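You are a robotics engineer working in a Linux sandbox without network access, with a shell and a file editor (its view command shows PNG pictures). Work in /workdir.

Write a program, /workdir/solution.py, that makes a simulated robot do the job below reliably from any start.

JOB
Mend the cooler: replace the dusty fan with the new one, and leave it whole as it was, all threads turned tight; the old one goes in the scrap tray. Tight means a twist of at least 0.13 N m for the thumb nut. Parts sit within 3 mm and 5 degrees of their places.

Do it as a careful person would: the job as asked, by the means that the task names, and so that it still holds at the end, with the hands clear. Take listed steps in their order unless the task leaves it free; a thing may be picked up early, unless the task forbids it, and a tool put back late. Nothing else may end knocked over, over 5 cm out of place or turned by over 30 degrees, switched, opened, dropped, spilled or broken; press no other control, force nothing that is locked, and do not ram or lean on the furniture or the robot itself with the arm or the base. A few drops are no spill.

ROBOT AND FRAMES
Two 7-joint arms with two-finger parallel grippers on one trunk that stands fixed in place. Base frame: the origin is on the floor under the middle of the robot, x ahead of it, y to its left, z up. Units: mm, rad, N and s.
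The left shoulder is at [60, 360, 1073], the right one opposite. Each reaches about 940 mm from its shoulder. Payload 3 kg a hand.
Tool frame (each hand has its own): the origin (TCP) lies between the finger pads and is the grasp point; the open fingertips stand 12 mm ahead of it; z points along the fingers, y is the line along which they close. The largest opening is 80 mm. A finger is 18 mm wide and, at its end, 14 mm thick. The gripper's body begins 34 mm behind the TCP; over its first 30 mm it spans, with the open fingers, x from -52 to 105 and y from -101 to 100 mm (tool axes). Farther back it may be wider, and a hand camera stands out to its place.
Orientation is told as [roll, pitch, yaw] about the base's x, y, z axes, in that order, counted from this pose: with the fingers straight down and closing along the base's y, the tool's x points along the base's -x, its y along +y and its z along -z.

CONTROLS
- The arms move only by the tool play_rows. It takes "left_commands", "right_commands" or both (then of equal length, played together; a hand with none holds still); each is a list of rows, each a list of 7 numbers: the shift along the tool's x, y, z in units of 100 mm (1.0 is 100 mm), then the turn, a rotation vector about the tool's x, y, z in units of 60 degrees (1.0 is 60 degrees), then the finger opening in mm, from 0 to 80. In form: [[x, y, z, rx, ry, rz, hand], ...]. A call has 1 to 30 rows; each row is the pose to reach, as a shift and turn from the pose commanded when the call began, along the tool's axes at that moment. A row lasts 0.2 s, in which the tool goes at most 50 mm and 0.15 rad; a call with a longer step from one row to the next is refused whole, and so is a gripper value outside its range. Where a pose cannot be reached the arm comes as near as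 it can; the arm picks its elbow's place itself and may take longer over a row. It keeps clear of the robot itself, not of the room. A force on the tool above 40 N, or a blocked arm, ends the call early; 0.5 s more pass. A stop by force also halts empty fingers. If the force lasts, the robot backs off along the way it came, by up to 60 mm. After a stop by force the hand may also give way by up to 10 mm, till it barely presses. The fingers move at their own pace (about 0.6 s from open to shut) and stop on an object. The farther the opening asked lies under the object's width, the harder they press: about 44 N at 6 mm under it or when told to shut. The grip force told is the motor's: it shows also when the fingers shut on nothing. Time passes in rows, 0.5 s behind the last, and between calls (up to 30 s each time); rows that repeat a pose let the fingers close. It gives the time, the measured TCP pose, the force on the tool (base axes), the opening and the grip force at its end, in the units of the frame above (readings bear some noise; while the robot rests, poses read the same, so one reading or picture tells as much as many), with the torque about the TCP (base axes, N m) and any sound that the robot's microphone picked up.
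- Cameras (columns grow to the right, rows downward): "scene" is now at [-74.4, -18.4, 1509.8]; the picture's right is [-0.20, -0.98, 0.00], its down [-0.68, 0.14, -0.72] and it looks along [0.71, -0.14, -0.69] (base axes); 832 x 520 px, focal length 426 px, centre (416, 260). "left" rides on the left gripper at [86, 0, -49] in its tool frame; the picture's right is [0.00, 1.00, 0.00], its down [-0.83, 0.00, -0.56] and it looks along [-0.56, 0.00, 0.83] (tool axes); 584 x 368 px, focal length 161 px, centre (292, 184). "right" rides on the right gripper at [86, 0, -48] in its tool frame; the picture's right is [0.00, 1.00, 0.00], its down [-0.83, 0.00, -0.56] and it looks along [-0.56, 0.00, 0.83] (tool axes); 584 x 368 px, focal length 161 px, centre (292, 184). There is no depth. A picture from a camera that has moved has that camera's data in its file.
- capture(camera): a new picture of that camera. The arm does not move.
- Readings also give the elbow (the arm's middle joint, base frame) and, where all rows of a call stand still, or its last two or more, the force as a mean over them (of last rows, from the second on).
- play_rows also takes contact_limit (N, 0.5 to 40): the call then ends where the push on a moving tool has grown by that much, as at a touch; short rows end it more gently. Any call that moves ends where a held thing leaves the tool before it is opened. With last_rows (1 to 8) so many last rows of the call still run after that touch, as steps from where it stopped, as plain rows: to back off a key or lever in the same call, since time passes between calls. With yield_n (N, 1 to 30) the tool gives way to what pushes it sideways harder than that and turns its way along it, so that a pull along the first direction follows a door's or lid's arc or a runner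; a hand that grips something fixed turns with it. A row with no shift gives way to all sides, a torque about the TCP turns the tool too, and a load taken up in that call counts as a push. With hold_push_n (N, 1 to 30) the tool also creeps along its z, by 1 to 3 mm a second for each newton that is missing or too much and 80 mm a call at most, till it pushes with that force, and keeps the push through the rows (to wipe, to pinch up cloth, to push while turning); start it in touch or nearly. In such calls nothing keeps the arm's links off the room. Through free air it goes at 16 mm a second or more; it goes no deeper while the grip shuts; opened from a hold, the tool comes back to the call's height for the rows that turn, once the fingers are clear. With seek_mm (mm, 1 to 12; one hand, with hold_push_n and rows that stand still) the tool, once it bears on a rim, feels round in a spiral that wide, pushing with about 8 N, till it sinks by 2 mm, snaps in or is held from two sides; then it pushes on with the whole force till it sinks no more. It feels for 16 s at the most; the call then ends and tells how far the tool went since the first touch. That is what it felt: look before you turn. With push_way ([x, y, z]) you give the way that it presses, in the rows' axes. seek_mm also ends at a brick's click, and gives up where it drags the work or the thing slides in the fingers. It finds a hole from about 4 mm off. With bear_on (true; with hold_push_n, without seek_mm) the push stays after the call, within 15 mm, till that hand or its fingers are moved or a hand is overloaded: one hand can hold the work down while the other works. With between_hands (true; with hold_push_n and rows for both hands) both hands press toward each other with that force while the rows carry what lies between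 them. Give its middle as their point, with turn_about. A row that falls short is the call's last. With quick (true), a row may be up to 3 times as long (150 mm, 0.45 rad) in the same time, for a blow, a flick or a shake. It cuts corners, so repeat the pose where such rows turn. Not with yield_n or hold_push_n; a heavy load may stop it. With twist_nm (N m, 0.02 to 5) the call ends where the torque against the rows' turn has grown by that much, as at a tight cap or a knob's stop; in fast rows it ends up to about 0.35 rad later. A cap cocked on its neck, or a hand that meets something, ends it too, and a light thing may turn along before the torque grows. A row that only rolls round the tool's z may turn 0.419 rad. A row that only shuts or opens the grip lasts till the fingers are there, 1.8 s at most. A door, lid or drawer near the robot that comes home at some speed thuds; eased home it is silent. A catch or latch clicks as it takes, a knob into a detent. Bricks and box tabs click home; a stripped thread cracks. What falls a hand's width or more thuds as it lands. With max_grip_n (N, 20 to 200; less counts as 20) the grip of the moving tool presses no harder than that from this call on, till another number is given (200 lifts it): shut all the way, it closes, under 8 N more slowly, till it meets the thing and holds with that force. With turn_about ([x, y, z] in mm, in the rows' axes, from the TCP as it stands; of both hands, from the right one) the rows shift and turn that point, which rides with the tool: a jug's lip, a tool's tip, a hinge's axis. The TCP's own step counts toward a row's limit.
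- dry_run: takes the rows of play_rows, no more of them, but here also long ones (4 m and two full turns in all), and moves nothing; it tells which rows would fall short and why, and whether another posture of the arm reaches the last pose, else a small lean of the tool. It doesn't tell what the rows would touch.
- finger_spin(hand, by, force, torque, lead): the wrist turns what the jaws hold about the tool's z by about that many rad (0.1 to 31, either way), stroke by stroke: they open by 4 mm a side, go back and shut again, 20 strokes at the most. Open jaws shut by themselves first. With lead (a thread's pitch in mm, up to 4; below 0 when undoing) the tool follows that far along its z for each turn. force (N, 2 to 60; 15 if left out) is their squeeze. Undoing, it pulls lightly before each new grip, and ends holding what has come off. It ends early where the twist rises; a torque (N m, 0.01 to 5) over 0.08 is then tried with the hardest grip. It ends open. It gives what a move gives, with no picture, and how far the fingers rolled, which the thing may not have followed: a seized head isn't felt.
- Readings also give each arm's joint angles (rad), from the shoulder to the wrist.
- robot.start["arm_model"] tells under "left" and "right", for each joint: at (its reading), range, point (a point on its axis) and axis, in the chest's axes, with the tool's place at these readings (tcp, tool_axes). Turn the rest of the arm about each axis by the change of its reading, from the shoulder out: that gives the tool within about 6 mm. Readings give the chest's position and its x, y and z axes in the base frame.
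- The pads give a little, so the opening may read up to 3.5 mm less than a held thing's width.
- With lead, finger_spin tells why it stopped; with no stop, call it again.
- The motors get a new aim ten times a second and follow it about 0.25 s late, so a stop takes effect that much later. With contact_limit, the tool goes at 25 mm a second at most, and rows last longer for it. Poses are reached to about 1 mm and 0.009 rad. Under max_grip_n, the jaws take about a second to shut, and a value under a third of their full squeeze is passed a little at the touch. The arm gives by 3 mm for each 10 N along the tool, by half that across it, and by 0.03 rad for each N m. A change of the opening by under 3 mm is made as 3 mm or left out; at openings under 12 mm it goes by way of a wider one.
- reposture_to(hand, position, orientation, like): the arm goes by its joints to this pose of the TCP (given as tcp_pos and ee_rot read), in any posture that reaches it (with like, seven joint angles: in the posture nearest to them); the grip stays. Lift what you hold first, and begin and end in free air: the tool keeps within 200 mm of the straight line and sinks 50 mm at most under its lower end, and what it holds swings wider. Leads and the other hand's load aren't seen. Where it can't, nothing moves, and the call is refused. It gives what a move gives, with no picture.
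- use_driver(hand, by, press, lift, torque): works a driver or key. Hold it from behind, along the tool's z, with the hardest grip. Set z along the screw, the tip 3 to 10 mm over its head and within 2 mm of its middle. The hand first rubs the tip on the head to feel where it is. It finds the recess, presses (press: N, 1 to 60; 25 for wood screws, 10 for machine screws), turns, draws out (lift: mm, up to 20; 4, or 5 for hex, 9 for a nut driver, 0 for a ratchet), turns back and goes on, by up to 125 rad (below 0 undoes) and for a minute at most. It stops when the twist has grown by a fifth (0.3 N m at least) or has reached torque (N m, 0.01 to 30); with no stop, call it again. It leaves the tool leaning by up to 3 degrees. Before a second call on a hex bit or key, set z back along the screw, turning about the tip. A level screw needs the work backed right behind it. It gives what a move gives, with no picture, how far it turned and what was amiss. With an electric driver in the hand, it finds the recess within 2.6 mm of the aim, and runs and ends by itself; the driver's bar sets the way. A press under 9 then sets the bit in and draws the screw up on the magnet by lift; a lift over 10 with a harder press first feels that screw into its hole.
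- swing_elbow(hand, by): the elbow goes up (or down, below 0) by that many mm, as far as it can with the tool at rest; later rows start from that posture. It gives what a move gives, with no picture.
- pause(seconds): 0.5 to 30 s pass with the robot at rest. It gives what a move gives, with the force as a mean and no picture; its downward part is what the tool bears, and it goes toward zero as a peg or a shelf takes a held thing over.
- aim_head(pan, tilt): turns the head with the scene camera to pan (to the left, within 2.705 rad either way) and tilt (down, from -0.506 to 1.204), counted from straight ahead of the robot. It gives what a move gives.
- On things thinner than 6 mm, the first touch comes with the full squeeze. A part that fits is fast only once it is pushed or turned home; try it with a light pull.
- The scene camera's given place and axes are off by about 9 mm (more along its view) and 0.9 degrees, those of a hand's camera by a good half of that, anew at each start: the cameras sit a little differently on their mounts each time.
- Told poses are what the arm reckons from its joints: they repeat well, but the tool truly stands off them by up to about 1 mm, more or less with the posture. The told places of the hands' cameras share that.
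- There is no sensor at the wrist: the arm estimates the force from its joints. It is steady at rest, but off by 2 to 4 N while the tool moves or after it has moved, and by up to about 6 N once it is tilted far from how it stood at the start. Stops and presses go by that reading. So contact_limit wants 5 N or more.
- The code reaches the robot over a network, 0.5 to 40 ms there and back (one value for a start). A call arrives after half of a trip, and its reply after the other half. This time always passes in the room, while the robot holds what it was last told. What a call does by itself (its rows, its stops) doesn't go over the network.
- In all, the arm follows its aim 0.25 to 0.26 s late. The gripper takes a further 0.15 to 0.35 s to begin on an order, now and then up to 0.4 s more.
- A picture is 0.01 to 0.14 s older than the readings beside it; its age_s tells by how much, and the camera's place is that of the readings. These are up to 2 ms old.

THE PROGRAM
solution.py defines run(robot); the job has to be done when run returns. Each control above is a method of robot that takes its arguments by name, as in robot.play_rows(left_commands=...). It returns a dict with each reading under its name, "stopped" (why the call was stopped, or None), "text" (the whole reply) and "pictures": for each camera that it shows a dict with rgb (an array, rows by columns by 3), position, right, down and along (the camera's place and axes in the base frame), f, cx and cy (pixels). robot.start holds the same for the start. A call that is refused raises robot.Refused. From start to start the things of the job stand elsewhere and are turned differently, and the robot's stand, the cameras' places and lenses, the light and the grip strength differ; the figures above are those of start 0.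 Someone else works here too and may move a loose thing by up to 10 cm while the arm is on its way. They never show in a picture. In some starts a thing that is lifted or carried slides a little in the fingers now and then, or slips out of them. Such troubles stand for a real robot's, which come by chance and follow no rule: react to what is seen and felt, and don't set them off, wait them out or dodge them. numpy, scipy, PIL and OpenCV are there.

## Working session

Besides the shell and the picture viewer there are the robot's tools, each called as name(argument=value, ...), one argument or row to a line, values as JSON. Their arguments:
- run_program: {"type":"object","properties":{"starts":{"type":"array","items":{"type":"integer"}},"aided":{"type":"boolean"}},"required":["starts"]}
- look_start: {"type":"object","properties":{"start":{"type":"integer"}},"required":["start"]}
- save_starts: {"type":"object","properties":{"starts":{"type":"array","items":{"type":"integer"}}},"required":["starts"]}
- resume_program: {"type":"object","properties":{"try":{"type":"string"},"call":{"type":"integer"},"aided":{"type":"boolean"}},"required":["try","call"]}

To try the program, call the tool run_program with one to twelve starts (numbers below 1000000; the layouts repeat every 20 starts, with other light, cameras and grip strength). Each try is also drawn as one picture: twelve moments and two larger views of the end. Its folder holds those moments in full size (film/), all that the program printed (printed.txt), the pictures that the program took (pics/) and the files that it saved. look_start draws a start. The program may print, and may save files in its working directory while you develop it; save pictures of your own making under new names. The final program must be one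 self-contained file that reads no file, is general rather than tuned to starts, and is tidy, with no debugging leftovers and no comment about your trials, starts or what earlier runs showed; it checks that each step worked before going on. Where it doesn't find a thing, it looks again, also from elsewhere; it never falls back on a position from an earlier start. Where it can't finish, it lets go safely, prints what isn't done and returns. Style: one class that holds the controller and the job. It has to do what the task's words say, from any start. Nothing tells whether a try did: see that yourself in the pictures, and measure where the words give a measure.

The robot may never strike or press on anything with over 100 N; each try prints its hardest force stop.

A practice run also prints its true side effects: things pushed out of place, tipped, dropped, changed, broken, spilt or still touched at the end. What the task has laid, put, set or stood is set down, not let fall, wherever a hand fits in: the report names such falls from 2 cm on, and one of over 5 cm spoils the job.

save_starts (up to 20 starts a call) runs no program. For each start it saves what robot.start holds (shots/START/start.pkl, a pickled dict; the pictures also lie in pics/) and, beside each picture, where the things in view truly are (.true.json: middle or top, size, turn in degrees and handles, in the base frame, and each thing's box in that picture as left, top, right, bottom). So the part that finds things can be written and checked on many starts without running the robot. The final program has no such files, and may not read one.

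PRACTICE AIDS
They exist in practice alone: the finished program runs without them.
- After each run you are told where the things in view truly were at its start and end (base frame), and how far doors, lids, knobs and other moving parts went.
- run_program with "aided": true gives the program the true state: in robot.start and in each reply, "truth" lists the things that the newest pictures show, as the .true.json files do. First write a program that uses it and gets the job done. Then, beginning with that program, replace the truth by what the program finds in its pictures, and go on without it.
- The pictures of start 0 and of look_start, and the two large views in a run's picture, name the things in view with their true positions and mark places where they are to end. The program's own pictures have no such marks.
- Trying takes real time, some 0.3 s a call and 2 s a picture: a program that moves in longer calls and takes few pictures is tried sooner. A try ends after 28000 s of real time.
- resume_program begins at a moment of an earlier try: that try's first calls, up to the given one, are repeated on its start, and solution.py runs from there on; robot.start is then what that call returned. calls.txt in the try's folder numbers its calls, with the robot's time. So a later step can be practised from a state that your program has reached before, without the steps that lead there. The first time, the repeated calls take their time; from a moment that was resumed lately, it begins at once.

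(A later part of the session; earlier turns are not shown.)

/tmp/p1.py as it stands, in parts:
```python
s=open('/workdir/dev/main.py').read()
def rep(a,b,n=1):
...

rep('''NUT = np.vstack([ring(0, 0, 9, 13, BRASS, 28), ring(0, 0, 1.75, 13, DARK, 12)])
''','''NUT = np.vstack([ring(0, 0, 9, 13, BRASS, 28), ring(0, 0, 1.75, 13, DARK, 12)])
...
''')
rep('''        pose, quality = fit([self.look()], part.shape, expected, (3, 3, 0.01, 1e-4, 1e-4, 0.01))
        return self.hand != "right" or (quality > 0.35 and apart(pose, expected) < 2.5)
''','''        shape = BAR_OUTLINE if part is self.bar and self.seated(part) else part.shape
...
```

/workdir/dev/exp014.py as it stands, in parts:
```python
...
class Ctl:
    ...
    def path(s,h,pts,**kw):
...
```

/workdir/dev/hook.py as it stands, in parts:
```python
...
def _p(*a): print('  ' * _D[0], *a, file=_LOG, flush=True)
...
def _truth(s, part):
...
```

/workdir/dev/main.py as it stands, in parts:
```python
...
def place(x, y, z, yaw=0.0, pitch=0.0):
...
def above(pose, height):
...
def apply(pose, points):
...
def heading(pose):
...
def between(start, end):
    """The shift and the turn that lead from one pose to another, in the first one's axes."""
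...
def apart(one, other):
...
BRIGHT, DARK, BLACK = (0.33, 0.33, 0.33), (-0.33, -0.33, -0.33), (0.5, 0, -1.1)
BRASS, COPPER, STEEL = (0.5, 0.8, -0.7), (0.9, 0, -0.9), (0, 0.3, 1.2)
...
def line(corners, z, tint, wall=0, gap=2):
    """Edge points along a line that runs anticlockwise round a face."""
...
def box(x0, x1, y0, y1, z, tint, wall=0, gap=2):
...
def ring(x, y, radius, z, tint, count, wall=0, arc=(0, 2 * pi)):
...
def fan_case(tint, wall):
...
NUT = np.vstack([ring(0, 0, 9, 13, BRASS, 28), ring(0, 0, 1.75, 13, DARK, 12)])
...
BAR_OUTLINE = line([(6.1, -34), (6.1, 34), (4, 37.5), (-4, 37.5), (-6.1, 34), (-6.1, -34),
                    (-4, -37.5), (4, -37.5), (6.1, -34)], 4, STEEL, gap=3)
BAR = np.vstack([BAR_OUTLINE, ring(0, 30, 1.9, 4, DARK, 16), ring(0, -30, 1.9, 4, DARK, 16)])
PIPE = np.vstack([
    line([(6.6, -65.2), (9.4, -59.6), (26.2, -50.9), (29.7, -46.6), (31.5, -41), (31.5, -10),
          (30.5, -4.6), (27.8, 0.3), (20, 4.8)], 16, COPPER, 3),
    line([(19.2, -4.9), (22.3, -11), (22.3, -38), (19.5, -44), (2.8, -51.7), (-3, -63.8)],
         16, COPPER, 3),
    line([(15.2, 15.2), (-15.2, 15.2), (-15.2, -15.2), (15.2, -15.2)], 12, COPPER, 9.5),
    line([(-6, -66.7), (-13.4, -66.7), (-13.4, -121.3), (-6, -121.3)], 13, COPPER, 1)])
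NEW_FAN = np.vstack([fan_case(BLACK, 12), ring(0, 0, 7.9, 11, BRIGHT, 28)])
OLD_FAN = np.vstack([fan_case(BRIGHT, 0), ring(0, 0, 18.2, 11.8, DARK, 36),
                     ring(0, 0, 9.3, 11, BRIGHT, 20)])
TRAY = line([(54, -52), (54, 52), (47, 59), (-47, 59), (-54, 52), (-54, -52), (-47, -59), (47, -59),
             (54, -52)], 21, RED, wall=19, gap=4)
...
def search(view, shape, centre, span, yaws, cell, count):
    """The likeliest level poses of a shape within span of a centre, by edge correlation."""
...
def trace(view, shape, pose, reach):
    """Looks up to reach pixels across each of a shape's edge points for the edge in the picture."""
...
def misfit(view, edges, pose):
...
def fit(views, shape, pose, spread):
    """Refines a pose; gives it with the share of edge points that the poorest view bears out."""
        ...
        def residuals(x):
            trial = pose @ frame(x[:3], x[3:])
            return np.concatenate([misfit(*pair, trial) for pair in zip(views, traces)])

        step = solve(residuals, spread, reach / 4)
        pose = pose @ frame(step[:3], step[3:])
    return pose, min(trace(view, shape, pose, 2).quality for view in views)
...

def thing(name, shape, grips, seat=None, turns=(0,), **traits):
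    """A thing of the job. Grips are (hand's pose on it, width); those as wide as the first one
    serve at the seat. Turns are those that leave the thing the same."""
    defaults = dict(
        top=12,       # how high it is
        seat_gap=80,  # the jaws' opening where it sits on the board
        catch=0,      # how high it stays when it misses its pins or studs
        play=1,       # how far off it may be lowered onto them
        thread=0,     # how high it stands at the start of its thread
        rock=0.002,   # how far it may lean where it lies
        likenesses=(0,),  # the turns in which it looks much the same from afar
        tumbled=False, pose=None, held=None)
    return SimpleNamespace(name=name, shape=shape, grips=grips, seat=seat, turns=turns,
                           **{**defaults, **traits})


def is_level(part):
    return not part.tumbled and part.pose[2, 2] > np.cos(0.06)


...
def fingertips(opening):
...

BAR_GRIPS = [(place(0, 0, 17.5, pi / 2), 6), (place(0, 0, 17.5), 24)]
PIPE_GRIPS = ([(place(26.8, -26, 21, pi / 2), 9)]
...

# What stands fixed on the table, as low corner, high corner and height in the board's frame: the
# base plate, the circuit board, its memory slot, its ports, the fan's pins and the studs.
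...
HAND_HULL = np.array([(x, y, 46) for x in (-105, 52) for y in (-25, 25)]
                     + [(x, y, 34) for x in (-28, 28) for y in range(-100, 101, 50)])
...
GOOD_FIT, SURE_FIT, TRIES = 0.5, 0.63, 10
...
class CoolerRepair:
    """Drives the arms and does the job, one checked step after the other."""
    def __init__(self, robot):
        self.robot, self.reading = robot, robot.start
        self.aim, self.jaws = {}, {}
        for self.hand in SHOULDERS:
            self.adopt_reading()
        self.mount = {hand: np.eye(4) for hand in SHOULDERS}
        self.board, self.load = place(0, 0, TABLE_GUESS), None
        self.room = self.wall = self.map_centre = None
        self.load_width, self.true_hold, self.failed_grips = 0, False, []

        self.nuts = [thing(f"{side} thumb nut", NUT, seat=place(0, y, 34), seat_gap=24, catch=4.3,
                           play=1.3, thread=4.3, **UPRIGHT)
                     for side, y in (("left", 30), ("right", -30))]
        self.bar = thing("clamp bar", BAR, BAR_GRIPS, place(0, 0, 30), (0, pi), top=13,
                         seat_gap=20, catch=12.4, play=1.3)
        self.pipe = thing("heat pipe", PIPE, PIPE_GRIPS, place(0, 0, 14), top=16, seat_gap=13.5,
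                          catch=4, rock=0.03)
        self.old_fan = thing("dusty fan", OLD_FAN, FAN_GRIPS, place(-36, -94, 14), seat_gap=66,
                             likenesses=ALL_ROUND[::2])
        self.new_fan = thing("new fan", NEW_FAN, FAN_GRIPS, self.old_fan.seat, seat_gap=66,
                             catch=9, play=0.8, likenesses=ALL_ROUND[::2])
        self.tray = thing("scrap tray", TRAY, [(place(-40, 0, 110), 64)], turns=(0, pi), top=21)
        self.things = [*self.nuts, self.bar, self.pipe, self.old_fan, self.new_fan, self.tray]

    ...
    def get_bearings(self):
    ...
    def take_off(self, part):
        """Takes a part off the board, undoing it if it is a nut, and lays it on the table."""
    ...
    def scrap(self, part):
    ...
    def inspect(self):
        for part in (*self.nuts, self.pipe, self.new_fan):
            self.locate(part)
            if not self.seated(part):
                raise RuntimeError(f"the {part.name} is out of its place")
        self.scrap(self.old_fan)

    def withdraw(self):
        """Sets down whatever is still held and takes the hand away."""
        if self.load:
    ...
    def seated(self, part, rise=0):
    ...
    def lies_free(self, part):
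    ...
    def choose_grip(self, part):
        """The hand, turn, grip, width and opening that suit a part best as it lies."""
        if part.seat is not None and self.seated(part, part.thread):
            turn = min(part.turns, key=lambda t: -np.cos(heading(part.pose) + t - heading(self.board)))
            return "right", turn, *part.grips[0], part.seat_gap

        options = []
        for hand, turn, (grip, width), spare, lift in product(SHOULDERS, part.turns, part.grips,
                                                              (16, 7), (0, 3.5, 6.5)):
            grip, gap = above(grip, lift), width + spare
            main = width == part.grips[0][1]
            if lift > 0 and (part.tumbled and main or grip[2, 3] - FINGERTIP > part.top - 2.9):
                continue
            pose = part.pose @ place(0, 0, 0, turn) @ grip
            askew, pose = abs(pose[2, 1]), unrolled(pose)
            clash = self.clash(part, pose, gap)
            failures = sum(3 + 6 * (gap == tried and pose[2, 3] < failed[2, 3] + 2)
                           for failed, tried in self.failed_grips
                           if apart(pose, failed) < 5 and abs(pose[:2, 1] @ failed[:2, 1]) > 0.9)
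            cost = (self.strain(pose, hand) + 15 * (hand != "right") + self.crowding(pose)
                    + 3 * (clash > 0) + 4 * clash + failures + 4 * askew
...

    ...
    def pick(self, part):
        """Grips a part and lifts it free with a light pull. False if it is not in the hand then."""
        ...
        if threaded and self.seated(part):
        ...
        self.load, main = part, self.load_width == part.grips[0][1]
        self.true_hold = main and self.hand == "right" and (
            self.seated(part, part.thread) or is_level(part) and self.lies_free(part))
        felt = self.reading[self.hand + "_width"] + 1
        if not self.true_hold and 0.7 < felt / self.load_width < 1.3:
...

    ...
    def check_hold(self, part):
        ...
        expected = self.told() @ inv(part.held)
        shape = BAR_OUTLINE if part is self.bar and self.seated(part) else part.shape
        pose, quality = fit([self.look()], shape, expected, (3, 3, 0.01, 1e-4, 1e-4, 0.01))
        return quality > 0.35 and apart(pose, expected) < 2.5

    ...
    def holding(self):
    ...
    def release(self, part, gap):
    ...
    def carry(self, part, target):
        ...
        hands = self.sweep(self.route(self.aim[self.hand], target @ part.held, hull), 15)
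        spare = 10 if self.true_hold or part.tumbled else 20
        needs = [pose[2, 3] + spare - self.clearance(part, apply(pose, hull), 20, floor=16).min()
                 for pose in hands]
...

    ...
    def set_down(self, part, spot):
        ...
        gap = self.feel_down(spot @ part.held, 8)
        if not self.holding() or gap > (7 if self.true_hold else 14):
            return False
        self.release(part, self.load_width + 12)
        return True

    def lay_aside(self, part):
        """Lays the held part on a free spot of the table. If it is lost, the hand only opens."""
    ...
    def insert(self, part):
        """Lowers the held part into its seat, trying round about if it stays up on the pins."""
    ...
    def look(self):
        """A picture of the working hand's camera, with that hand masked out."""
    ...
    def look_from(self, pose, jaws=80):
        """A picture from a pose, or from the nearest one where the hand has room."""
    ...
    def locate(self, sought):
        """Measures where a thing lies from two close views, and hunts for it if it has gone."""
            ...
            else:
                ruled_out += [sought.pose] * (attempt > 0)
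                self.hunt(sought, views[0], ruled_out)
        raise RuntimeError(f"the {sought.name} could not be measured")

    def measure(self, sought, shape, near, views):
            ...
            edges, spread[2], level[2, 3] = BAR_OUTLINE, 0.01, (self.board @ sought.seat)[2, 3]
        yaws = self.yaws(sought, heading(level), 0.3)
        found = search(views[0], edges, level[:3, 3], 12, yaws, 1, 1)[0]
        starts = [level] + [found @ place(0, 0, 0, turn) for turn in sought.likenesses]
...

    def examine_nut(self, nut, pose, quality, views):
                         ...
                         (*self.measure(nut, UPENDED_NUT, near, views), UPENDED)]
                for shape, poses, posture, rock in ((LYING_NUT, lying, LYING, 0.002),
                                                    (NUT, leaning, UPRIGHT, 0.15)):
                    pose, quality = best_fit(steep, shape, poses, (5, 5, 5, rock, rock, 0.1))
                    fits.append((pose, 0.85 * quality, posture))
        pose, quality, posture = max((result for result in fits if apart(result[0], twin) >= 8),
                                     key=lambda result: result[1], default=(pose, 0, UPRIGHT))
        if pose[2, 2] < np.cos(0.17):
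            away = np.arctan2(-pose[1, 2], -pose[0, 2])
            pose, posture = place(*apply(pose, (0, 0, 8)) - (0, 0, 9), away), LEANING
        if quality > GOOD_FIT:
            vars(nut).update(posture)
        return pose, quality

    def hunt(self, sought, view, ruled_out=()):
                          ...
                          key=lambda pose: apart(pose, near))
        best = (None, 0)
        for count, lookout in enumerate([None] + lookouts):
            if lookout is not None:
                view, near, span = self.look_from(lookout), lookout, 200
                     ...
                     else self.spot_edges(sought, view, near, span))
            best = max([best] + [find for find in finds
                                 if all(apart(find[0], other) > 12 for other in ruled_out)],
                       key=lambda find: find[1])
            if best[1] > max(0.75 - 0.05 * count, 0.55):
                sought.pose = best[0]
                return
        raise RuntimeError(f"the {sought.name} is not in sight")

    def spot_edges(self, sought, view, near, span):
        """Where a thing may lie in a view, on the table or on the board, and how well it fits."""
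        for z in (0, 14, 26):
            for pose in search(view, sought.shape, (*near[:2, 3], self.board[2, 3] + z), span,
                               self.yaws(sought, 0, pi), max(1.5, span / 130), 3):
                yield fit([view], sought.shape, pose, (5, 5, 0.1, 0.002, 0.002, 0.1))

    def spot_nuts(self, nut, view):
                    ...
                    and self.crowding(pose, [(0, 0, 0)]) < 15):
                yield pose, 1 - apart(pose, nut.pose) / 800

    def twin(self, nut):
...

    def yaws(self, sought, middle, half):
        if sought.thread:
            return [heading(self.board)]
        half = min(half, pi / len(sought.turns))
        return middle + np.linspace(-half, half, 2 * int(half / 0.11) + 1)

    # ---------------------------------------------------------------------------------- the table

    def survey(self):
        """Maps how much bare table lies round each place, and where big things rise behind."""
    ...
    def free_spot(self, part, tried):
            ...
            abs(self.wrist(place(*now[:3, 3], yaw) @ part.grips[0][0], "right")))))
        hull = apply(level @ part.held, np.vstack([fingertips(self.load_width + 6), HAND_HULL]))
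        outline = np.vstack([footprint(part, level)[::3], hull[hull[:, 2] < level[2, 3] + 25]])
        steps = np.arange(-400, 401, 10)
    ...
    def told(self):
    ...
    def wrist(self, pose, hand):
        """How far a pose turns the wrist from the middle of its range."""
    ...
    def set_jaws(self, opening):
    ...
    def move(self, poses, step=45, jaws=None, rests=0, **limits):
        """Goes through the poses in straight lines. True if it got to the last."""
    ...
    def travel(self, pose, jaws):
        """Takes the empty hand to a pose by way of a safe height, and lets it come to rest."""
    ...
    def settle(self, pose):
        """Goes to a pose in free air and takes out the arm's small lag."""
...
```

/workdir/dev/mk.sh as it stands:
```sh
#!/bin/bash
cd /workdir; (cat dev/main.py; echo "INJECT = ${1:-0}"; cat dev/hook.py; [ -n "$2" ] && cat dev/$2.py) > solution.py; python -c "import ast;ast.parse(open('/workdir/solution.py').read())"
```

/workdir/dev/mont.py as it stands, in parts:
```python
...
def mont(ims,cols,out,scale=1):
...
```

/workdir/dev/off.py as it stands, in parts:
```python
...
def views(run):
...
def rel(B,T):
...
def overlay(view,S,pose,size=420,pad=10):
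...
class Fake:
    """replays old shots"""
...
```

View /workdir/v/a.png

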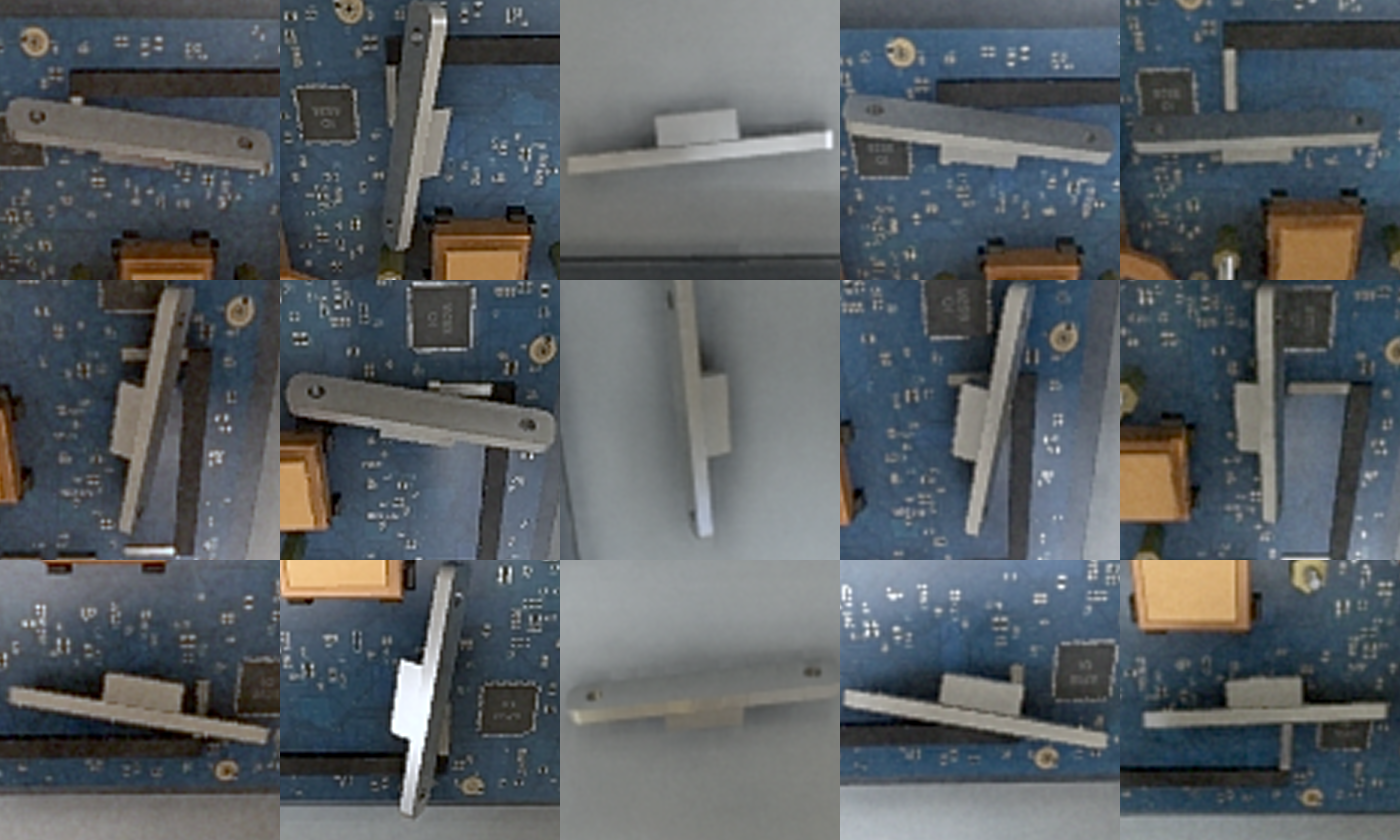

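```bash
cd /workdir; for r in 1 10 11 14 7; do echo == $r; awk '/LANDED clamp.*1[012][0-9]\)/{f=1} /FAIL/{f=0} f' runs/029_start$r/log.txt | grep -E "< hunt|< locate" | cut -c1-110 | head -5; done; awk '/put_on|take_off heat/{f=0} /SLIP|left the tool/{f=1} f' runs/028_start17/log.txt | grep -E "< hunt|< locate|left the" | cut -c1-120 | head; awk '/LANDED heat.* 90\)/{f=1} /FAIL/{f=0} f' runs/031_start7/log.txt | grep -E "< hunt|< locate" | cut -c1-110 | head -5
```

```text
== 1
 < locate  ('(-57.8 -8.3 18.5 | -0.0 -0.0 -8.6)', [([-53.3, -8.9, 18.4], -9.0, 117)])
   < hunt  ('(20.7 -97.0 -0.0 | -0.0 0.0 -0.3)', [([-51.3, -8.9, 18.4], -8.0, 117)])
   < hunt  ('(-53.9 -7.1 14.1 | 0.0 -0.0 -7.7)', [([-51.3, -8.9, 18.4], -8.0, 117)])
   < hunt  ('(-46.8 12.7 -0.0 | -0.0 -0.0 -8.5)', [([-51.3, -8.9, 18.4], -8.0, 117)])
   < hunt  ('(-262.1 95.6 14.0 | 0.0 0.1 0.5)', [([-51.3, -8.9, 18.4], -8.0, 117)])
== 10
   < hunt  ('(20.8 -96.6 -0.0 | -0.0 0.0 -0.2)', [([-45.2, -19.8, 20.1], 82.0, 120)])
 < locate  ('(18.1 -91.9 -5.2 | 0.1 -0.0 -0.2)', [([-45.2, -19.8, 20.1], 82.0, 120)])
   < hunt  ('(-77.2 20.3 -0.0 | -0.0 -0.0 -1.2)', [([-45.2, -19.8, 20.1], 82.0, 120)])
   < hunt  ('(21.3 -91.7 0.0 | -0.0 0.0 -0.5)', [([-45.2, -19.8, 20.1], 82.0, 120)])
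   < hunt  ('(-83.4 -0.6 26.0 | 0.0 0.0 0.1)', [([-45.2, -19.8, 20.1], 82.0, 120)])
== 11
   < hunt  ('(-82.1 11.4 14.3 | 0.1 -0.2 0.1)', [([-137.3, -21.4, 5.8], 5.0, 108)])
   < hunt  ('(-90.2 -2.9 26.0 | -0.1 -0.0 -0.4)', [([-137.3, -21.4, 5.8], 5.0, 108)])
   < hunt  ('(-73.3 -7.3 0.0 | -0.0 -0.1 -0.7)', [([-137.3, -21.4, 5.8], 5.0, 108)])
   < hunt  ('(-73.2 -20.2 0.0 | 0.0 -0.1 -1.2)', [([-137.3, -21.4, 5.8], 5.0, 108)])
   < hunt  ('(-73.2 24.2 0.0 | -0.0 -0.1 -0.3)', [([-137.3, -21.4, 5.8], 5.0, 108)])
== 14
   < hunt  ('(-82.8 -0.4 26.0 | -0.0 0.0 0.0)', [([-57.0, -16.9, 20.4], -9.0, 108)])
   < hunt  ('(-90.2 10.6 26.0 | 0.0 -0.0 -0.1)', [([-57.0, -16.9, 20.4], -9.0, 108)])
   < hunt  ('(-80.1 -13.7 14.0 | -0.0 -0.0 -0.4)', [([-57.0, -16.9, 20.4], -9.0, 108)])
   < hunt  ('(-77.0 20.8 0.0 | 0.0 -0.0 -1.0)', [([-57.0, -16.9, 20.4], -9.0, 108)])
   < hunt  ('(-77.2 -38.5 26.0 | 0.0 -0.0 0.2)', [([-57.0, -16.9, 20.4], -9.0, 108)])
== 7
   < hunt  ('(21.5 -96.6 0.0 | -0.0 0.0 -0.0)', [([-39.1, -18.2, 18.9], 2.0, 108)])
   < hunt  ('(-82.0 -13.4 26.0 | -0.0 0.0 0.3)', [([-39.1, -18.2, 18.9], 2.0, 108)])
   < hunt  ('(-83.5 -0.4 26.0 | 0.0 0.0 0.1)', [([-39.1, -18.2, 18.9], 2.0, 108)])
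   < hunt  ('(-35.3 -1.4 -0.0 | -0.0 -0.0 2.3)', [([-39.1, -18.2, 18.9], 2.0, 108)])
   < hunt  ('(-90.1 19.2 26.0 | -0.0 0.0 -0.1)', [([-39.1, -18.2, 18.9], 2.0, 108)])
       !! call 170 stopped in row 6 (right hand): the held thing left the tool; the commanded pose is now the measured o
     < hunt  ('(61.2 -15.6 -0.0 | -0.1 0.1 -17.0)', [([31.3, -55.2, 20.5], -4.0, 74)])
```

```bash
cd /workdir; cat > /tmp/a9.py <<'EOF'
import sys,time; sys.path.insert(0,'/workdir/dev')
from off import *
from multiprocessing import Pool
T=np.vstack([line([(-5.7,-13),(-5.7,-37),(-1.9,-37),(-1.9,37),(-5.7,37),(-5.7,13)],12.2,STEEL,gap=4),line([(-7,12),(-13.3,12),(-13.3,-12),(-7,-12)],6,STEEL,gap=1.5)])
def job(a):
    run,n=a; v=views(run)[n]; t=[t for t in v.truth if 'bar' in t['name']][0]; B=v.board; c=np.array(t['centre']); out=[]
    for S,yaws in ((BAR,np.linspace(-pi/2,pi/2,29)),(T,np.linspace(-pi,pi,57))):
        f=[]
        for z in (0,14,26):
            for p in search(v,S,(*v.told[:2,3],B[2,3]+z),200,yaws,1.54,3):
                p,q=fit([v],S,p,(5,5,.1,.002,.002,.1)); f.append((round(q,2),int(norm(apply(p,(-5,0,0) if S is T else (0,0,0))[:2]-c[:2]))))
        f.sort(reverse=True); out.append('true %.2f false %.2f'%(max([0]+[q for q,d in f if d<12]),max([0]+[q for q,d in f if d>=12])))
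    return '%s %d %s  up: %s   T: %s'%(run,n,rel(B,v.told)[:22],*out)
if __name__=='__main__':
    jobs=[]
    for run,n in (('029_start1',30),('029_start10',30),('029_start11',37),('029_start14',30),('029_start7',47)):
        V=views(run); seen=set()
        for k in range(n-1,len(V)):
            h=V[k].told[2,3]-V[k].board[2,3]; key=tuple(np.round(V[k].told[:3,3]/10))
            if (h>110 and h<200 or k==n+3) and key not in seen and len(seen)<6 and k<n+50: seen.add(key); jobs.append((run,k))
    for r in Pool(4).map(job,jobs): print(r)
EOF
nproc; OMP_NUM_THREADS=1 python /tmp/a9.py
```

```text
2
029_start1 29 (-20.34 -38.85 149.83   up: true 0.44 false 0.62   T: true 0.00 false 0.70
029_start1 33 (-60.20 -0.20 259.73 |  up: true 0.83 false 0.72   T: true 0.93 false 0.75
029_start1 43 (-60.00 -0.10 119.43 |  up: true 0.69 false 0.65   T: true 0.95 false 0.84
029_start1 44 (-39.94 -40.08 169.63   up: true 0.00 false 0.80   T: true 0.68 false 0.68
029_start1 48 (-59.92 -60.60 120.13   up: true 0.48 false 0.50   T: true 0.71 false 0.64
029_start1 57 (-130.13 100.00 169.93  up: true 0.00 false 0.74   T: true 0.00 false 0.71
029_start10 29 (-19.67 -40.09 149.85   up: true 0.00 false 0.69   T: true 0.68 false 0.57
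029_start10 33 (-60.15 -0.48 259.55 |  up: true 0.00 false 0.70   T: true 1.00 false 0.80
029_start10 36 (-60.15 -0.28 119.65 |  up: true 0.67 false 0.61   T: true 0.55 false 0.70
029_start10 37 (-39.97 -39.89 169.55   up: true 0.00 false 0.80   T: true 0.68 false 0.64
029_start10 43 (-60.37 -59.78 119.85   up: true 0.51 false 0.58   T: true 0.70 false 0.80
029_start10 65 (-20.01 -199.89 169.65  up: true 0.53 false 0.65   T: true 0.77 false 0.82
029_start11 36 (-19.91 -40.40 149.86   up: true 0.00 false 0.65   T: true 0.00 false 0.62
029_start11 40 (-59.75 -0.44 259.36 |  up: true 0.00 false 0.70   T: true 0.00 false 0.59
029_start11 43 (-60.05 0.26 120.16 |   up: true 0.00 false 0.50   T: true 0.00 false 0.54
029_start11 44 (-59.89 -59.54 120.26   up: true 0.00 false 0.40   T: true 0.00 false 0.59
029_start11 45 (-40.01 -40.42 170.06   up: true 0.00 false 0.60   T: true 0.00 false 0.54
029_start11 51 (-129.95 99.99 169.96   up: true 0.00 false 0.65   T: true 0.89 false 0.61
029_start14 29 (-19.58 -39.64 149.68   up: true 0.00 false 0.64   T: true 0.95 false 0.59
029_start14 33 (-60.50 0.04 259.78 |   up: true 0.00 false 0.62   T: true 1.00 false 0.70
029_start14 36 (-60.20 0.14 119.88 |   up: true 0.45 false 0.52   T: true 0.91 false 0.55
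029_start14 37 (-60.01 -59.87 119.78   up: true 0.00 false 0.45   T: true 0.75 false 0.62
029_start14 38 (-39.58 -39.80 169.98   up: true 0.00 false 0.66   T: true 0.93 false 0.66
029_start14 44 (-130.22 100.06 169.98  up: true 0.00 false 0.69   T: true 0.80 false 0.77
029_start7 46 (-20.36 -40.29 150.09   up: true 0.00 false 0.62   T: true 0.93 false 0.70
029_start7 50 (-59.90 0.37 259.99 |   up: true 0.00 false 0.70   T: true 0.98 false 0.61
029_start7 53 (-60.50 -0.43 119.59 |  up: true 0.58 false 0.58   T: true 0.93 false 0.50
029_start7 54 (-59.95 -59.93 119.99   up: true 0.00 false 0.56   T: true 0.75 false 0.66
029_start7 55 (-40.46 -40.01 169.49   up: true 0.00 false 0.76   T: true 0.96 false 0.55
029_start7 60 (-20.33 -199.69 170.09  up: true 0.00 false 0.61   T: true 0.93 false 0.96
```

```bash
cd /workdir; cat /tmp/p1.py | head -12; cat > /tmp/p33.py <<'EOF'
exec(open('/tmp/p1.py').read().split("rep('''NUT =")[0])
rep('''NEW_FAN = np.vstack([fan_case(BLACK, 12), ring(0, 0, 7.9, 11, BRIGHT, 28)])
''','''TIPPED_BAR = np.vstack([
    line([(-5.7, -13), (-5.7, -37), (-1.9, -37), (-1.9, 37), (-5.7, 37), (-5.7, 13)],
         12.2, STEEL, gap=4),
    line([(-7, 12), (-13.3, 12), (-13.3, -12), (-7, -12)], 6, STEEL, gap=1.5)])
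TIPPED_PIPE = np.vstack([box(-15, -2.5, -15.2, 15.2, 29, COPPER, 28, 3),
                         box(-15, 0, -121.3, -66.7, 24, COPPER, 23, 3)])
HUB = ring(0, 0, 7.9, 11, BRIGHT, 28)
NEW_FAN = np.vstack([fan_case(BLACK, 12), HUB])
''')
i=s.index('def thing('); j=s.index('def is_level')
s=s[:i]+'''def posture(shape, top, grips, turns=(0,), rock=0.002, tumbled=False):
    """A way to lie: its shape, its height, its grips as (hand's pose, width), the turns that leave
    it the same and how far it may lean. Grips as wide as the first are the main ones."""
    return dict(shape=shape, top=top, grips=grips, turns=turns, rock=rock, tumbled=tumbled)


def thing(name, postures, seat=None, **traits):
    """A thing of the job, in the first of its postures, which is the one it has at its seat."""
    defaults = dict(
        seat_gap=80,  # the jaws' opening where it sits on the board
        catch=0,      # how high it stays when it misses its pins or studs
        play=1,       # how far off it may be lowered onto them
        thread=0,     # how high it stands at the start of its thread
        likenesses=(0,),  # the turns in which it looks much the same from afar
        pose=None, held=None)
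    return SimpleNamespace(name=name, postures=postures, seat=seat, **postures[0],
                           **{**defaults, **traits})


def pinches(x, y, z, width, yaw=0.0):
    """A grip, from either side."""
    return [(place(x, y, z, yaw + side), width) for side in (0, pi)]


'''+s[j:]
i=s.index('BAR_GRIPS = '); j=s.index('# What stands fixed')
s=s[:i]+'''# A tumbled part is taken by its main grip and set down with the hand as in TIPPING: it then topples
# from its head onto its side, or from its side onto its foot. Its other grips only move it.
TIPPING = place(5.7, 0, 16, 0, pi / 4)
ALL_ROUND = np.arange(8) * pi / 4
UPRIGHT = posture(NUT, 13, [(place(0, 0, 14.3, pi / 2), 18)], ALL_ROUND)
UPENDED = posture(NUT, 13, [(place(-3.4, 0, 16.2, 0, -0.44), 18), (place(0, 0, 14.3), 17.9)],
                  ALL_ROUND, tumbled=True)
LYING, LEANING = (posture(NUT, 18, [(place(0, 0, 17), 18), *pinches(*ends, pi / 2)], tumbled=True)
                  for ends in ((1.6, 0, 19.5, 13), (0, 0, 16, 19.3)))
BAR_POSTURES = [
    posture(BAR, 13, [(place(0, 0, 17.5, pi / 2), 6), (place(0, 0, 17.5), 24)], (0, pi)),
    posture(TIPPED_BAR, 13, [(place(-2, 0, 16.2, 0, -0.44), 75), *pinches(-5.7, 0, 13.5, 14, pi / 2)],
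            rock=0.1, tumbled=True)]
PIPE_POSTURES = [
    posture(PIPE, 16, [(place(26.8, -26, 21, pi / 2), 9), *pinches(0, 0, 14.5, 30.4),
                       *pinches(-1.4, -78, 14.5, 24, pi / 2), *pinches(-1.4, -110, 14.5, 24, pi / 2)],
            rock=0.03),
    posture(TIPPED_PIPE, 46, [(place(-1.5, -94, 27), 54.6), *pinches(-8, -85, 24, 16, pi / 2)],
            rock=0.1, tumbled=True)]
FAN_GRIPS = pinches(8, 0, 15, 54) + pinches(0, 0, 15, 58, pi / 2)
OLD_FAN_POSTURES = [posture(shape, 12, FAN_GRIPS) for shape in (OLD_FAN, fan_case(BRIGHT, 0))]

'''+s[j:]
i=s.index('        self.nuts = [thing('); j=s.index('        self.things = ')
s=s[:i]+'''        self.nuts = [thing(f"{side} thumb nut", [UPRIGHT], place(0, y, 34), seat_gap=24, catch=4.3,
                           play=1.3, thread=4.3) for side, y in (("left", 30), ("right", -30))]
        self.bar = thing("clamp bar", BAR_POSTURES, place(0, 0, 30), seat_gap=20, catch=12.4,
                         play=1.3)
        self.pipe = thing("heat pipe", PIPE_POSTURES, place(0, 0, 14), seat_gap=13.5, catch=4)
        self.old_fan = thing("dusty fan", OLD_FAN_POSTURES, place(-36, -94, 14), seat_gap=66,
                             likenesses=ALL_ROUND[::2])
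        self.new_fan = thing("new fan", [posture(NEW_FAN, 12, FAN_GRIPS)], self.old_fan.seat,
                             seat_gap=66, catch=9, play=0.8, likenesses=ALL_ROUND[::2])
        self.tray = thing("scrap tray", [posture(TRAY, 21, [(place(-40, 0, 110), 64)], (0, pi))])
'''+s[j:]
rep('''                raise RuntimeError(f"the {part.name} is out of its place")
        self.scrap(self.old_fan)
''','''                raise RuntimeError(f"the {part.name} is out of its place")
        if trace(self.look(), HUB, self.new_fan.pose, 2).quality < 0.3:
            raise RuntimeError("the new fan lies upside down")
        self.scrap(self.old_fan)
''')
rep('''            turn = min(part.turns, key=lambda t: -np.cos(heading(part.pose) + t - heading(self.board)))
''','''            off = heading(part.pose) - heading(self.board)
            turn = max(part.turns, key=lambda turn: np.cos(off + turn))
''')
rep('''            grip, gap = above(grip, lift), width + spare
''','''            grip, gap = above(grip, lift), min(width + spare, 80)
''')
rep('''        self.release(part, self.load_width + 12)
''','''        self.release(part, min(self.load_width + 12, 80))
''')
rep('''        self.true_hold = main and self.hand == "right" and (
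            self.seated(part, part.thread) or is_level(part) and self.lies_free(part))
''','''        self.true_hold = main and self.hand == "right" and is_level(part) and self.lies_free(part)
''')
rep('''        shape = BAR_OUTLINE if part is self.bar and self.seated(part) else part.shape
        pose, quality = fit([self.look()], shape, expected, (3, 3, 0.01, 1e-4, 1e-4, 0.01))
''','''        pose, quality = fit([self.look()], part.shape, expected, (3, 3, 0.01, 1e-4, 1e-4, 0.01))
''')
rep('''        spare = 10 if self.true_hold or part.tumbled else 20
''','''        spare = 10 if is_level(part) or part.thread else 20
''')
rep('''        if not self.holding() or gap > (7 if self.true_hold else 14):
''','''        if not self.holding() or gap > 12:
''')
rep('''            return np.concatenate([
                misfit(SimpleNamespace(**{**vars(view), "camera": view.camera @ error}), edges, board)
                for view, edges in zip(views, traces)])
''','''            trials = [SimpleNamespace(**{**vars(view), "camera": view.camera @ error})
                      for view in views]
            return np.concatenate([misfit(*pair, board) for pair in zip(trials, traces)])
''')
rep('''                ruled_out += [sought.pose] * (attempt > 0)
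''','''                ruled_out += [(sought.pose, sought.shape)] * (attempt > 0)
''')
rep('''        best = (None, 0)
        for count, lookout in enumerate([None] + lookouts):
''','''        best = (None, 0, None)
        for count, lookout in enumerate([None] + lookouts):
''')
rep('''            best = max([best] + [find for find in finds
                                 if all(apart(find[0], other) > 12 for other in ruled_out)],
                       key=lambda find: find[1])
            if best[1] > max(0.75 - 0.05 * count, 0.55):
                sought.pose = best[0]
                return
''','''            for pose, quality, lie in finds:
                if quality > best[1] and not any(apart(pose, other) < 12 and shape is lie["shape"]
                                                 for other, shape in ruled_out):
                    best = pose, quality, lie
            if best[1] > max(0.75 - 0.05 * count, 0.55):
                vars(sought).update(best[2], pose=best[0])
                return
''')
rep('''        """Where a thing may lie in a view, on the table or on the board, and how well it fits."""
        for z in (0, 14, 26):
            for pose in search(view, sought.shape, (*near[:2, 3], self.board[2, 3] + z), span,
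                               self.yaws(sought, 0, pi), max(1.5, span / 130), 3):
                yield fit([view], sought.shape, pose, (5, 5, 0.1, 0.002, 0.002, 0.1))
''','''        """Where a thing may lie in a view, on table or board, how well it fits, and its posture."""
        for lie, z in product(sought.postures, (0, 14, 26)):
            yaws = np.arange(0, 2 * pi / len(lie["turns"]), 0.11)
            for pose in search(view, lie["shape"], (*near[:2, 3], self.board[2, 3] + z), span, yaws,
                               max(1.5, span / 130), 3):
                pose, quality = fit([view], lie["shape"], pose, (5, 5, 0.1, 0.002, 0.002, 0.1))
                yield pose, quality - 0.15 * (lie is not sought.postures[0]), lie
''')
rep('''                yield pose, 1 - apart(pose, nut.pose) / 800
''','''                yield pose, 1 - apart(pose, nut.pose) / 800, UPRIGHT
''')
rep('''
    def yaws(self, sought, middle, half):
        if sought.thread:
            return [heading(self.board)]
        half = min(half, pi / len(sought.turns))
        return middle + np.linspace(-half, half, 2 * int(half / 0.11) + 1)
''','')
rep('''        yaws = self.yaws(sought, heading(level), 0.3)
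''','''        yaws = [heading(self.board)] if sought.thread else heading(level) + np.arange(-2, 3) * 0.15
''')
rep('''        hull = apply(level @ part.held, np.vstack([fingertips(self.load_width + 6), HAND_HULL]))
''','''        hull = np.vstack([apply(level @ part.held, fingertips(self.load_width + 6)),
                          *(apply(level @ grip, HAND_HULL) for grip in (part.held, part.grips[0][0]))])
''')
s=s.replace("for shape, poses, posture, rock in","for shape, poses, lie, rock in").replace("fits.append((pose, 0.85 * quality, posture))","fits.append((pose, 0.85 * quality, lie))").replace("pose, quality, posture = max((result for result in fits if apart(result[0], twin) >= 8),\n                                     key=","pose, quality, lie = max((result for result in fits if apart(result[0], twin) >= 8),\n                                 key=").replace("pose, posture = place(*apply","pose, lie = place(*apply").replace("vars(nut).update(posture)","vars(nut).update(lie)")
open('/workdir/dev/main.py','w').write(s)
EOF
python /tmp/p33.py; grep -n "posture\b" dev/main.py | grep -v "posture(" ; awk 'length>100{print FNR": "length": "$0}' dev/main.py
cat > /tmp/a10.py <<'EOF'
import sys,time; sys.path.insert(0,'/workdir/dev')
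from off import *
c=CoolerRepair(Fake()); ims=[]
for run,ns,key,part in (('028_start17',(36,37,38,40),'pipe',c.pipe),('031_start7',(81,82,83,84),'pipe',c.pipe),('031_start14',(93,94,95,96),'dusty',c.old_fan)):
    V=views(run)
    for n in ns:
        v=V[n]; c.board=v.board; t=[t for t in v.truth if key in t['name']][0]; ce=np.array(t['centre'])
        f=sorted(c.spot_edges(part,v,v.told,200),key=lambda f:-f[1])
        print(run,n,[(round(q,2),l is part.postures[0],int(norm(apply(p,l['shape'][:,:3]).mean(0)[:2]-ce[:2]))) for p,q,l in f[:4]])
        ims.append(overlay(v,f[0][2]['shape'],f[0][0],280,20))
mont(ims,4,'/workdir/v/a.png')
EOF
python /tmp/a10.py
```

```text
s=open('/workdir/dev/main.py').read()
def rep(a,b,n=1):
    global s
    assert s.count(a)==n,(s.count(a),a)
    s=s.replace(a,b)
def between(a,b,new):
    global s
    i=s.index(a); j=s.index(b,i); s=s[:i]+new+s[j:]

rep('''NUT = np.vstack([ring(0, 0, 9, 13, BRASS, 28), ring(0, 0, 1.75, 13, DARK, 12)])
''','''NUT = np.vstack([ring(0, 0, 9, 13, BRASS, 28), ring(0, 0, 1.75, 13, DARK, 12)])
UPENDED_NUT = np.vstack([moved(NUT[:28], (0, 0, -2.5)), NUT[28:]])
913:        """Where a thing may lie in a view, on table or board, how well it fits, and its posture."""
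339: 102:     posture(TIPPED_BAR, 13, [(place(-2, 0, 16.2, 0, -0.44), 75), *pinches(-5.7, 0, 13.5, 14, pi / 2)],
343: 102:                        *pinches(-1.4, -78, 14.5, 24, pi / 2), *pinches(-1.4, -110, 14.5, 24, pi / 2)],
1014: 103:                           *(apply(level @ grip, HAND_HULL) for grip in (part.held, part.grips[0][0]))])
028_start17 36 [(np.float64(0.28), False, 14), (np.float64(0.25), True, 23), (np.float64(0.25), False, 10), (np.float64(0.23), False, 9)]
028_start17 37 [(np.float64(0.36), True, 224), (np.float64(0.26), False, 82), (np.float64(0.24), True, 101), (np.float64(0.19), True, 61)]
028_start17 38 [(np.float64(0.4), False, 11), (np.float64(0.35), True, 20), (np.float64(0.34), False, 8), (np.float64(0.32), True, 54)]
028_start17 40 [(np.float64(0.4), False, 12), (np.float64(0.4), True, 17), (np.float64(0.3), False, 7), (np.float64(0.19), True, 11)]
031_start7 81 [(np.float64(0.56), False, 8), (np.float64(0.42), False, 13), (np.float64(0.39), False, 21), (np.float64(0.38), False, 4)]
031_start7 82 [(np.float64(0.5), False, 7), (np.float64(0.46), False, 6), (np.float64(0.46), False, 8), (np.float64(0.42), True, 66)]
031_start7 83 [(np.float64(0.43), True, 105), (np.float64(0.38), False, 6), (np.float64(0.36), True, 34), (np.float64(0.35), False, 78)]
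031_start7 84 [(np.float64(0.63), False, 75), (np.float64(0.47), False, 6), (np.float64(0.47), False, 7), (np.float64(0.44), False, 16)]
031_start14 93 [(np.float64(0.48), False, 2), (np.float64(0.45), False, 10), (np.float64(0.4), False, 100), (np.float64(0.4), True, 7)]
031_start14 94 [(np.float64(0.45), True, 244), (np.float64(0.43), False, 4), (np.float64(0.43), False, 4), (np.float64(0.43), False, 224)]
031_start14 95 [(np.float64(0.46), False, 7), (np.float64(0.38), False, 6), (np.float64(0.38), False, 64), (np.float64(0.36), True, 8)]
031_start14 96 [(np.float64(0.49), True, 184), (np.float64(0.41), False, 5), (np.float64(0.36), True, 160), (np.float64(0.33), False, 66)]
```

View /workdir/v/a.png

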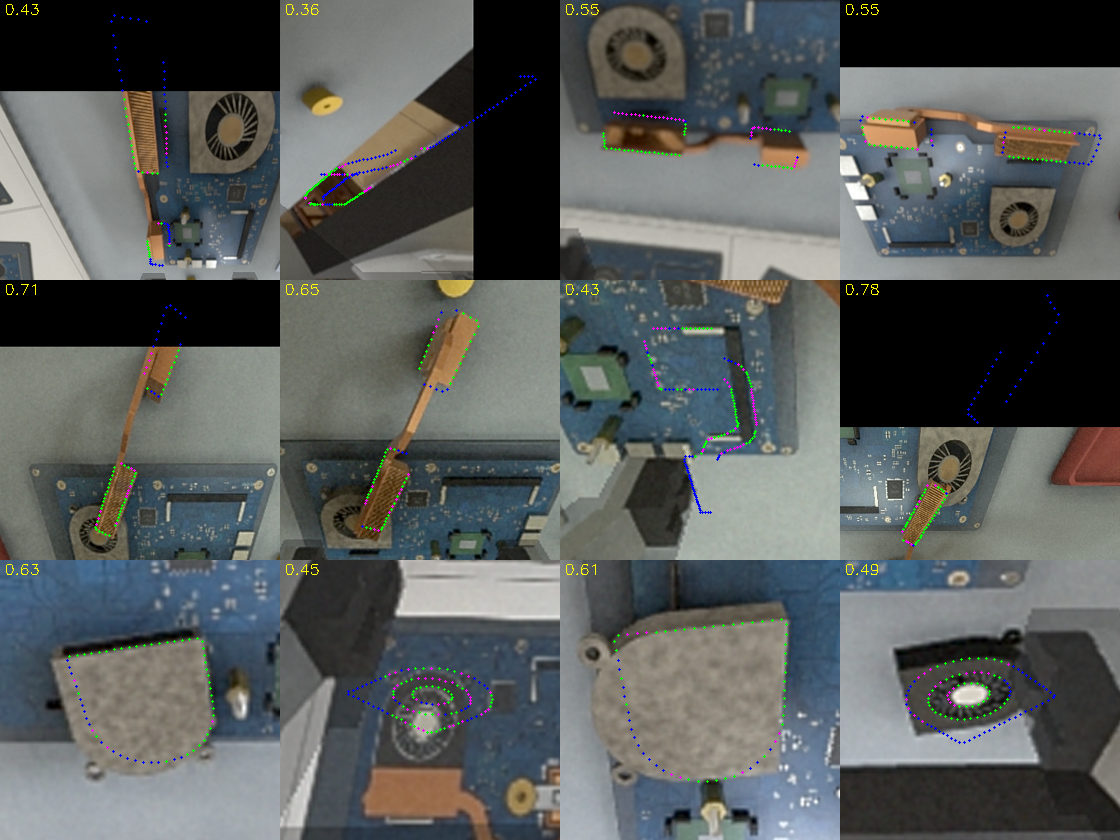

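```bash
cd /workdir; cat > /tmp/p34.py <<'EOF'
exec(open('/tmp/p1.py').read().split("rep('''NUT =")[0])
between('TIPPED_PIPE = ','HUB = ','')
between('BAR_POSTURES = [','# What stands fixed','''BAR_POSTURES = [
    posture(BAR, 13, [(place(0, 0, 17.5, pi / 2), 6), (place(0, 0, 17.5), 24)], (0, pi)),
    posture(TIPPED_BAR, 13, [(place(-2, 0, 16.2, 0, -0.44), 75)]
            + pinches(-5.7, 0, 13.5, 14, pi / 2), rock=0.1, tumbled=True)]
PIPE_GRIPS = ([(place(26.8, -26, 21, pi / 2), 9)] + pinches(0, 0, 14.5, 30.4)
              + pinches(-1.4, -78, 14.5, 24, pi / 2) + pinches(-1.4, -110, 14.5, 24, pi / 2))
FAN_GRIPS = pinches(8, 0, 15, 54) + pinches(0, 0, 15, 58, pi / 2)

''')
rep('''        self.pipe = thing("heat pipe", PIPE_POSTURES, place(0, 0, 14), seat_gap=13.5, catch=4)
        self.old_fan = thing("dusty fan", OLD_FAN_POSTURES, place(-36, -94, 14), seat_gap=66,
                             likenesses=ALL_ROUND[::2])
''','''        self.pipe = thing("heat pipe", [posture(PIPE, 16, PIPE_GRIPS, rock=0.03)], place(0, 0, 14),
                          seat_gap=13.5, catch=4)
        self.old_fan = thing("dusty fan", [posture(OLD_FAN, 12, FAN_GRIPS)], place(-36, -94, 14),
                             seat_gap=66, likenesses=ALL_ROUND[::2])
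''')
rep('''        hull = np.vstack([apply(level @ part.held, fingertips(self.load_width + 6)),
                          *(apply(level @ grip, HAND_HULL) for grip in (part.held, part.grips[0][0]))])
''','''        hull = np.vstack([apply(level @ part.held, fingertips(self.load_width + 6)),
                          apply(level @ part.held, HAND_HULL),
                          apply(level @ part.grips[0][0], HAND_HULL)])
''')
rep('''        """Where a thing may lie in a view, on table or board, how well it fits, and its posture."""''','''        """Where a thing may lie in a view, on table or board, how well it fits, and in what way."""''')
rep("quality - 0.15 * (lie is not sought.postures[0]), lie",'quality - 0.15 * lie["tumbled"], lie')
open('/workdir/dev/main.py','w').write(s)
EOF
python /tmp/p34.py; awk 'length>100{print FNR": "length": "$0}' dev/main.py
cat > dev/test_bar.py <<'EOF'

def tip_over(c, bar):
    """pinch the upright bar by its ends with the hand pitched, and let it go rolled by 70 degrees"""
    c.survey(); c.locate(bar)
    pose = min((bar.pose @ place(0, 0, 0, t) for t in (0, pi)), key=lambda p: abs(c.wrist(p, 'right') + 1))
    pose = place(*pose[:3, 3], heading(pose)); held = place(2, 0, 15.6, 0, .78)
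    c.travel(above(pose @ held, 40), 80); c.settle(above(pose @ held, 15)); c.move([pose @ held], step=3, contact_limit=8); c.set_jaws(0)
    on = _RNG.random() < .65
    x, y = (_RNG.uniform(-70, -25), _RNG.uniform(-35, 25)) if on else (_RNG.uniform(-170, -125), _RNG.uniform(-60, 20))
    to = c.board @ place(x, y, 52 if on else 36, _RNG.uniform(-.5, .5) + pi * (_RNG.random() < .5 and x > -140), -.5)
    c.move([above(c.aim['right'], 90), above(to, 60), to], step=20); c.set_jaws(80); c.move([above(c.aim['right'], 50)])
    bar.pose = place(*to[:2, 3], c.board[2, 3] + 14 * on, heading(to)); _p('!! DROP bar (%.0f %.0f |' % (x, y))
    c.look_from(c.board @ place(-20, -40, 150)); _p('!! LANDED', bar.name, _truth(c, bar))

def TEST(c):
    c.get_bearings()
    for nut in c.nuts: c.take_off(nut)
    c.take_off(c.bar)
    for k in range(4):
        try:
            tip_over(c, c.bar)
            for _ in range(TRIES):
                c.locate(c.bar)
                if is_level(c.bar) and c.lies_free(c.bar): _p('!! OK', int(_truth(c, c.bar)[0][2])); break
                if c.pick(c.bar): c.lay_aside(c.bar)
            else: raise RuntimeError('no')
        except RuntimeError as e: _p('!! FAIL', e); c.load = None; break
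    c.withdraw()
EOF
dev/mk.sh 0 test_bar
```

```text
(no output)
```

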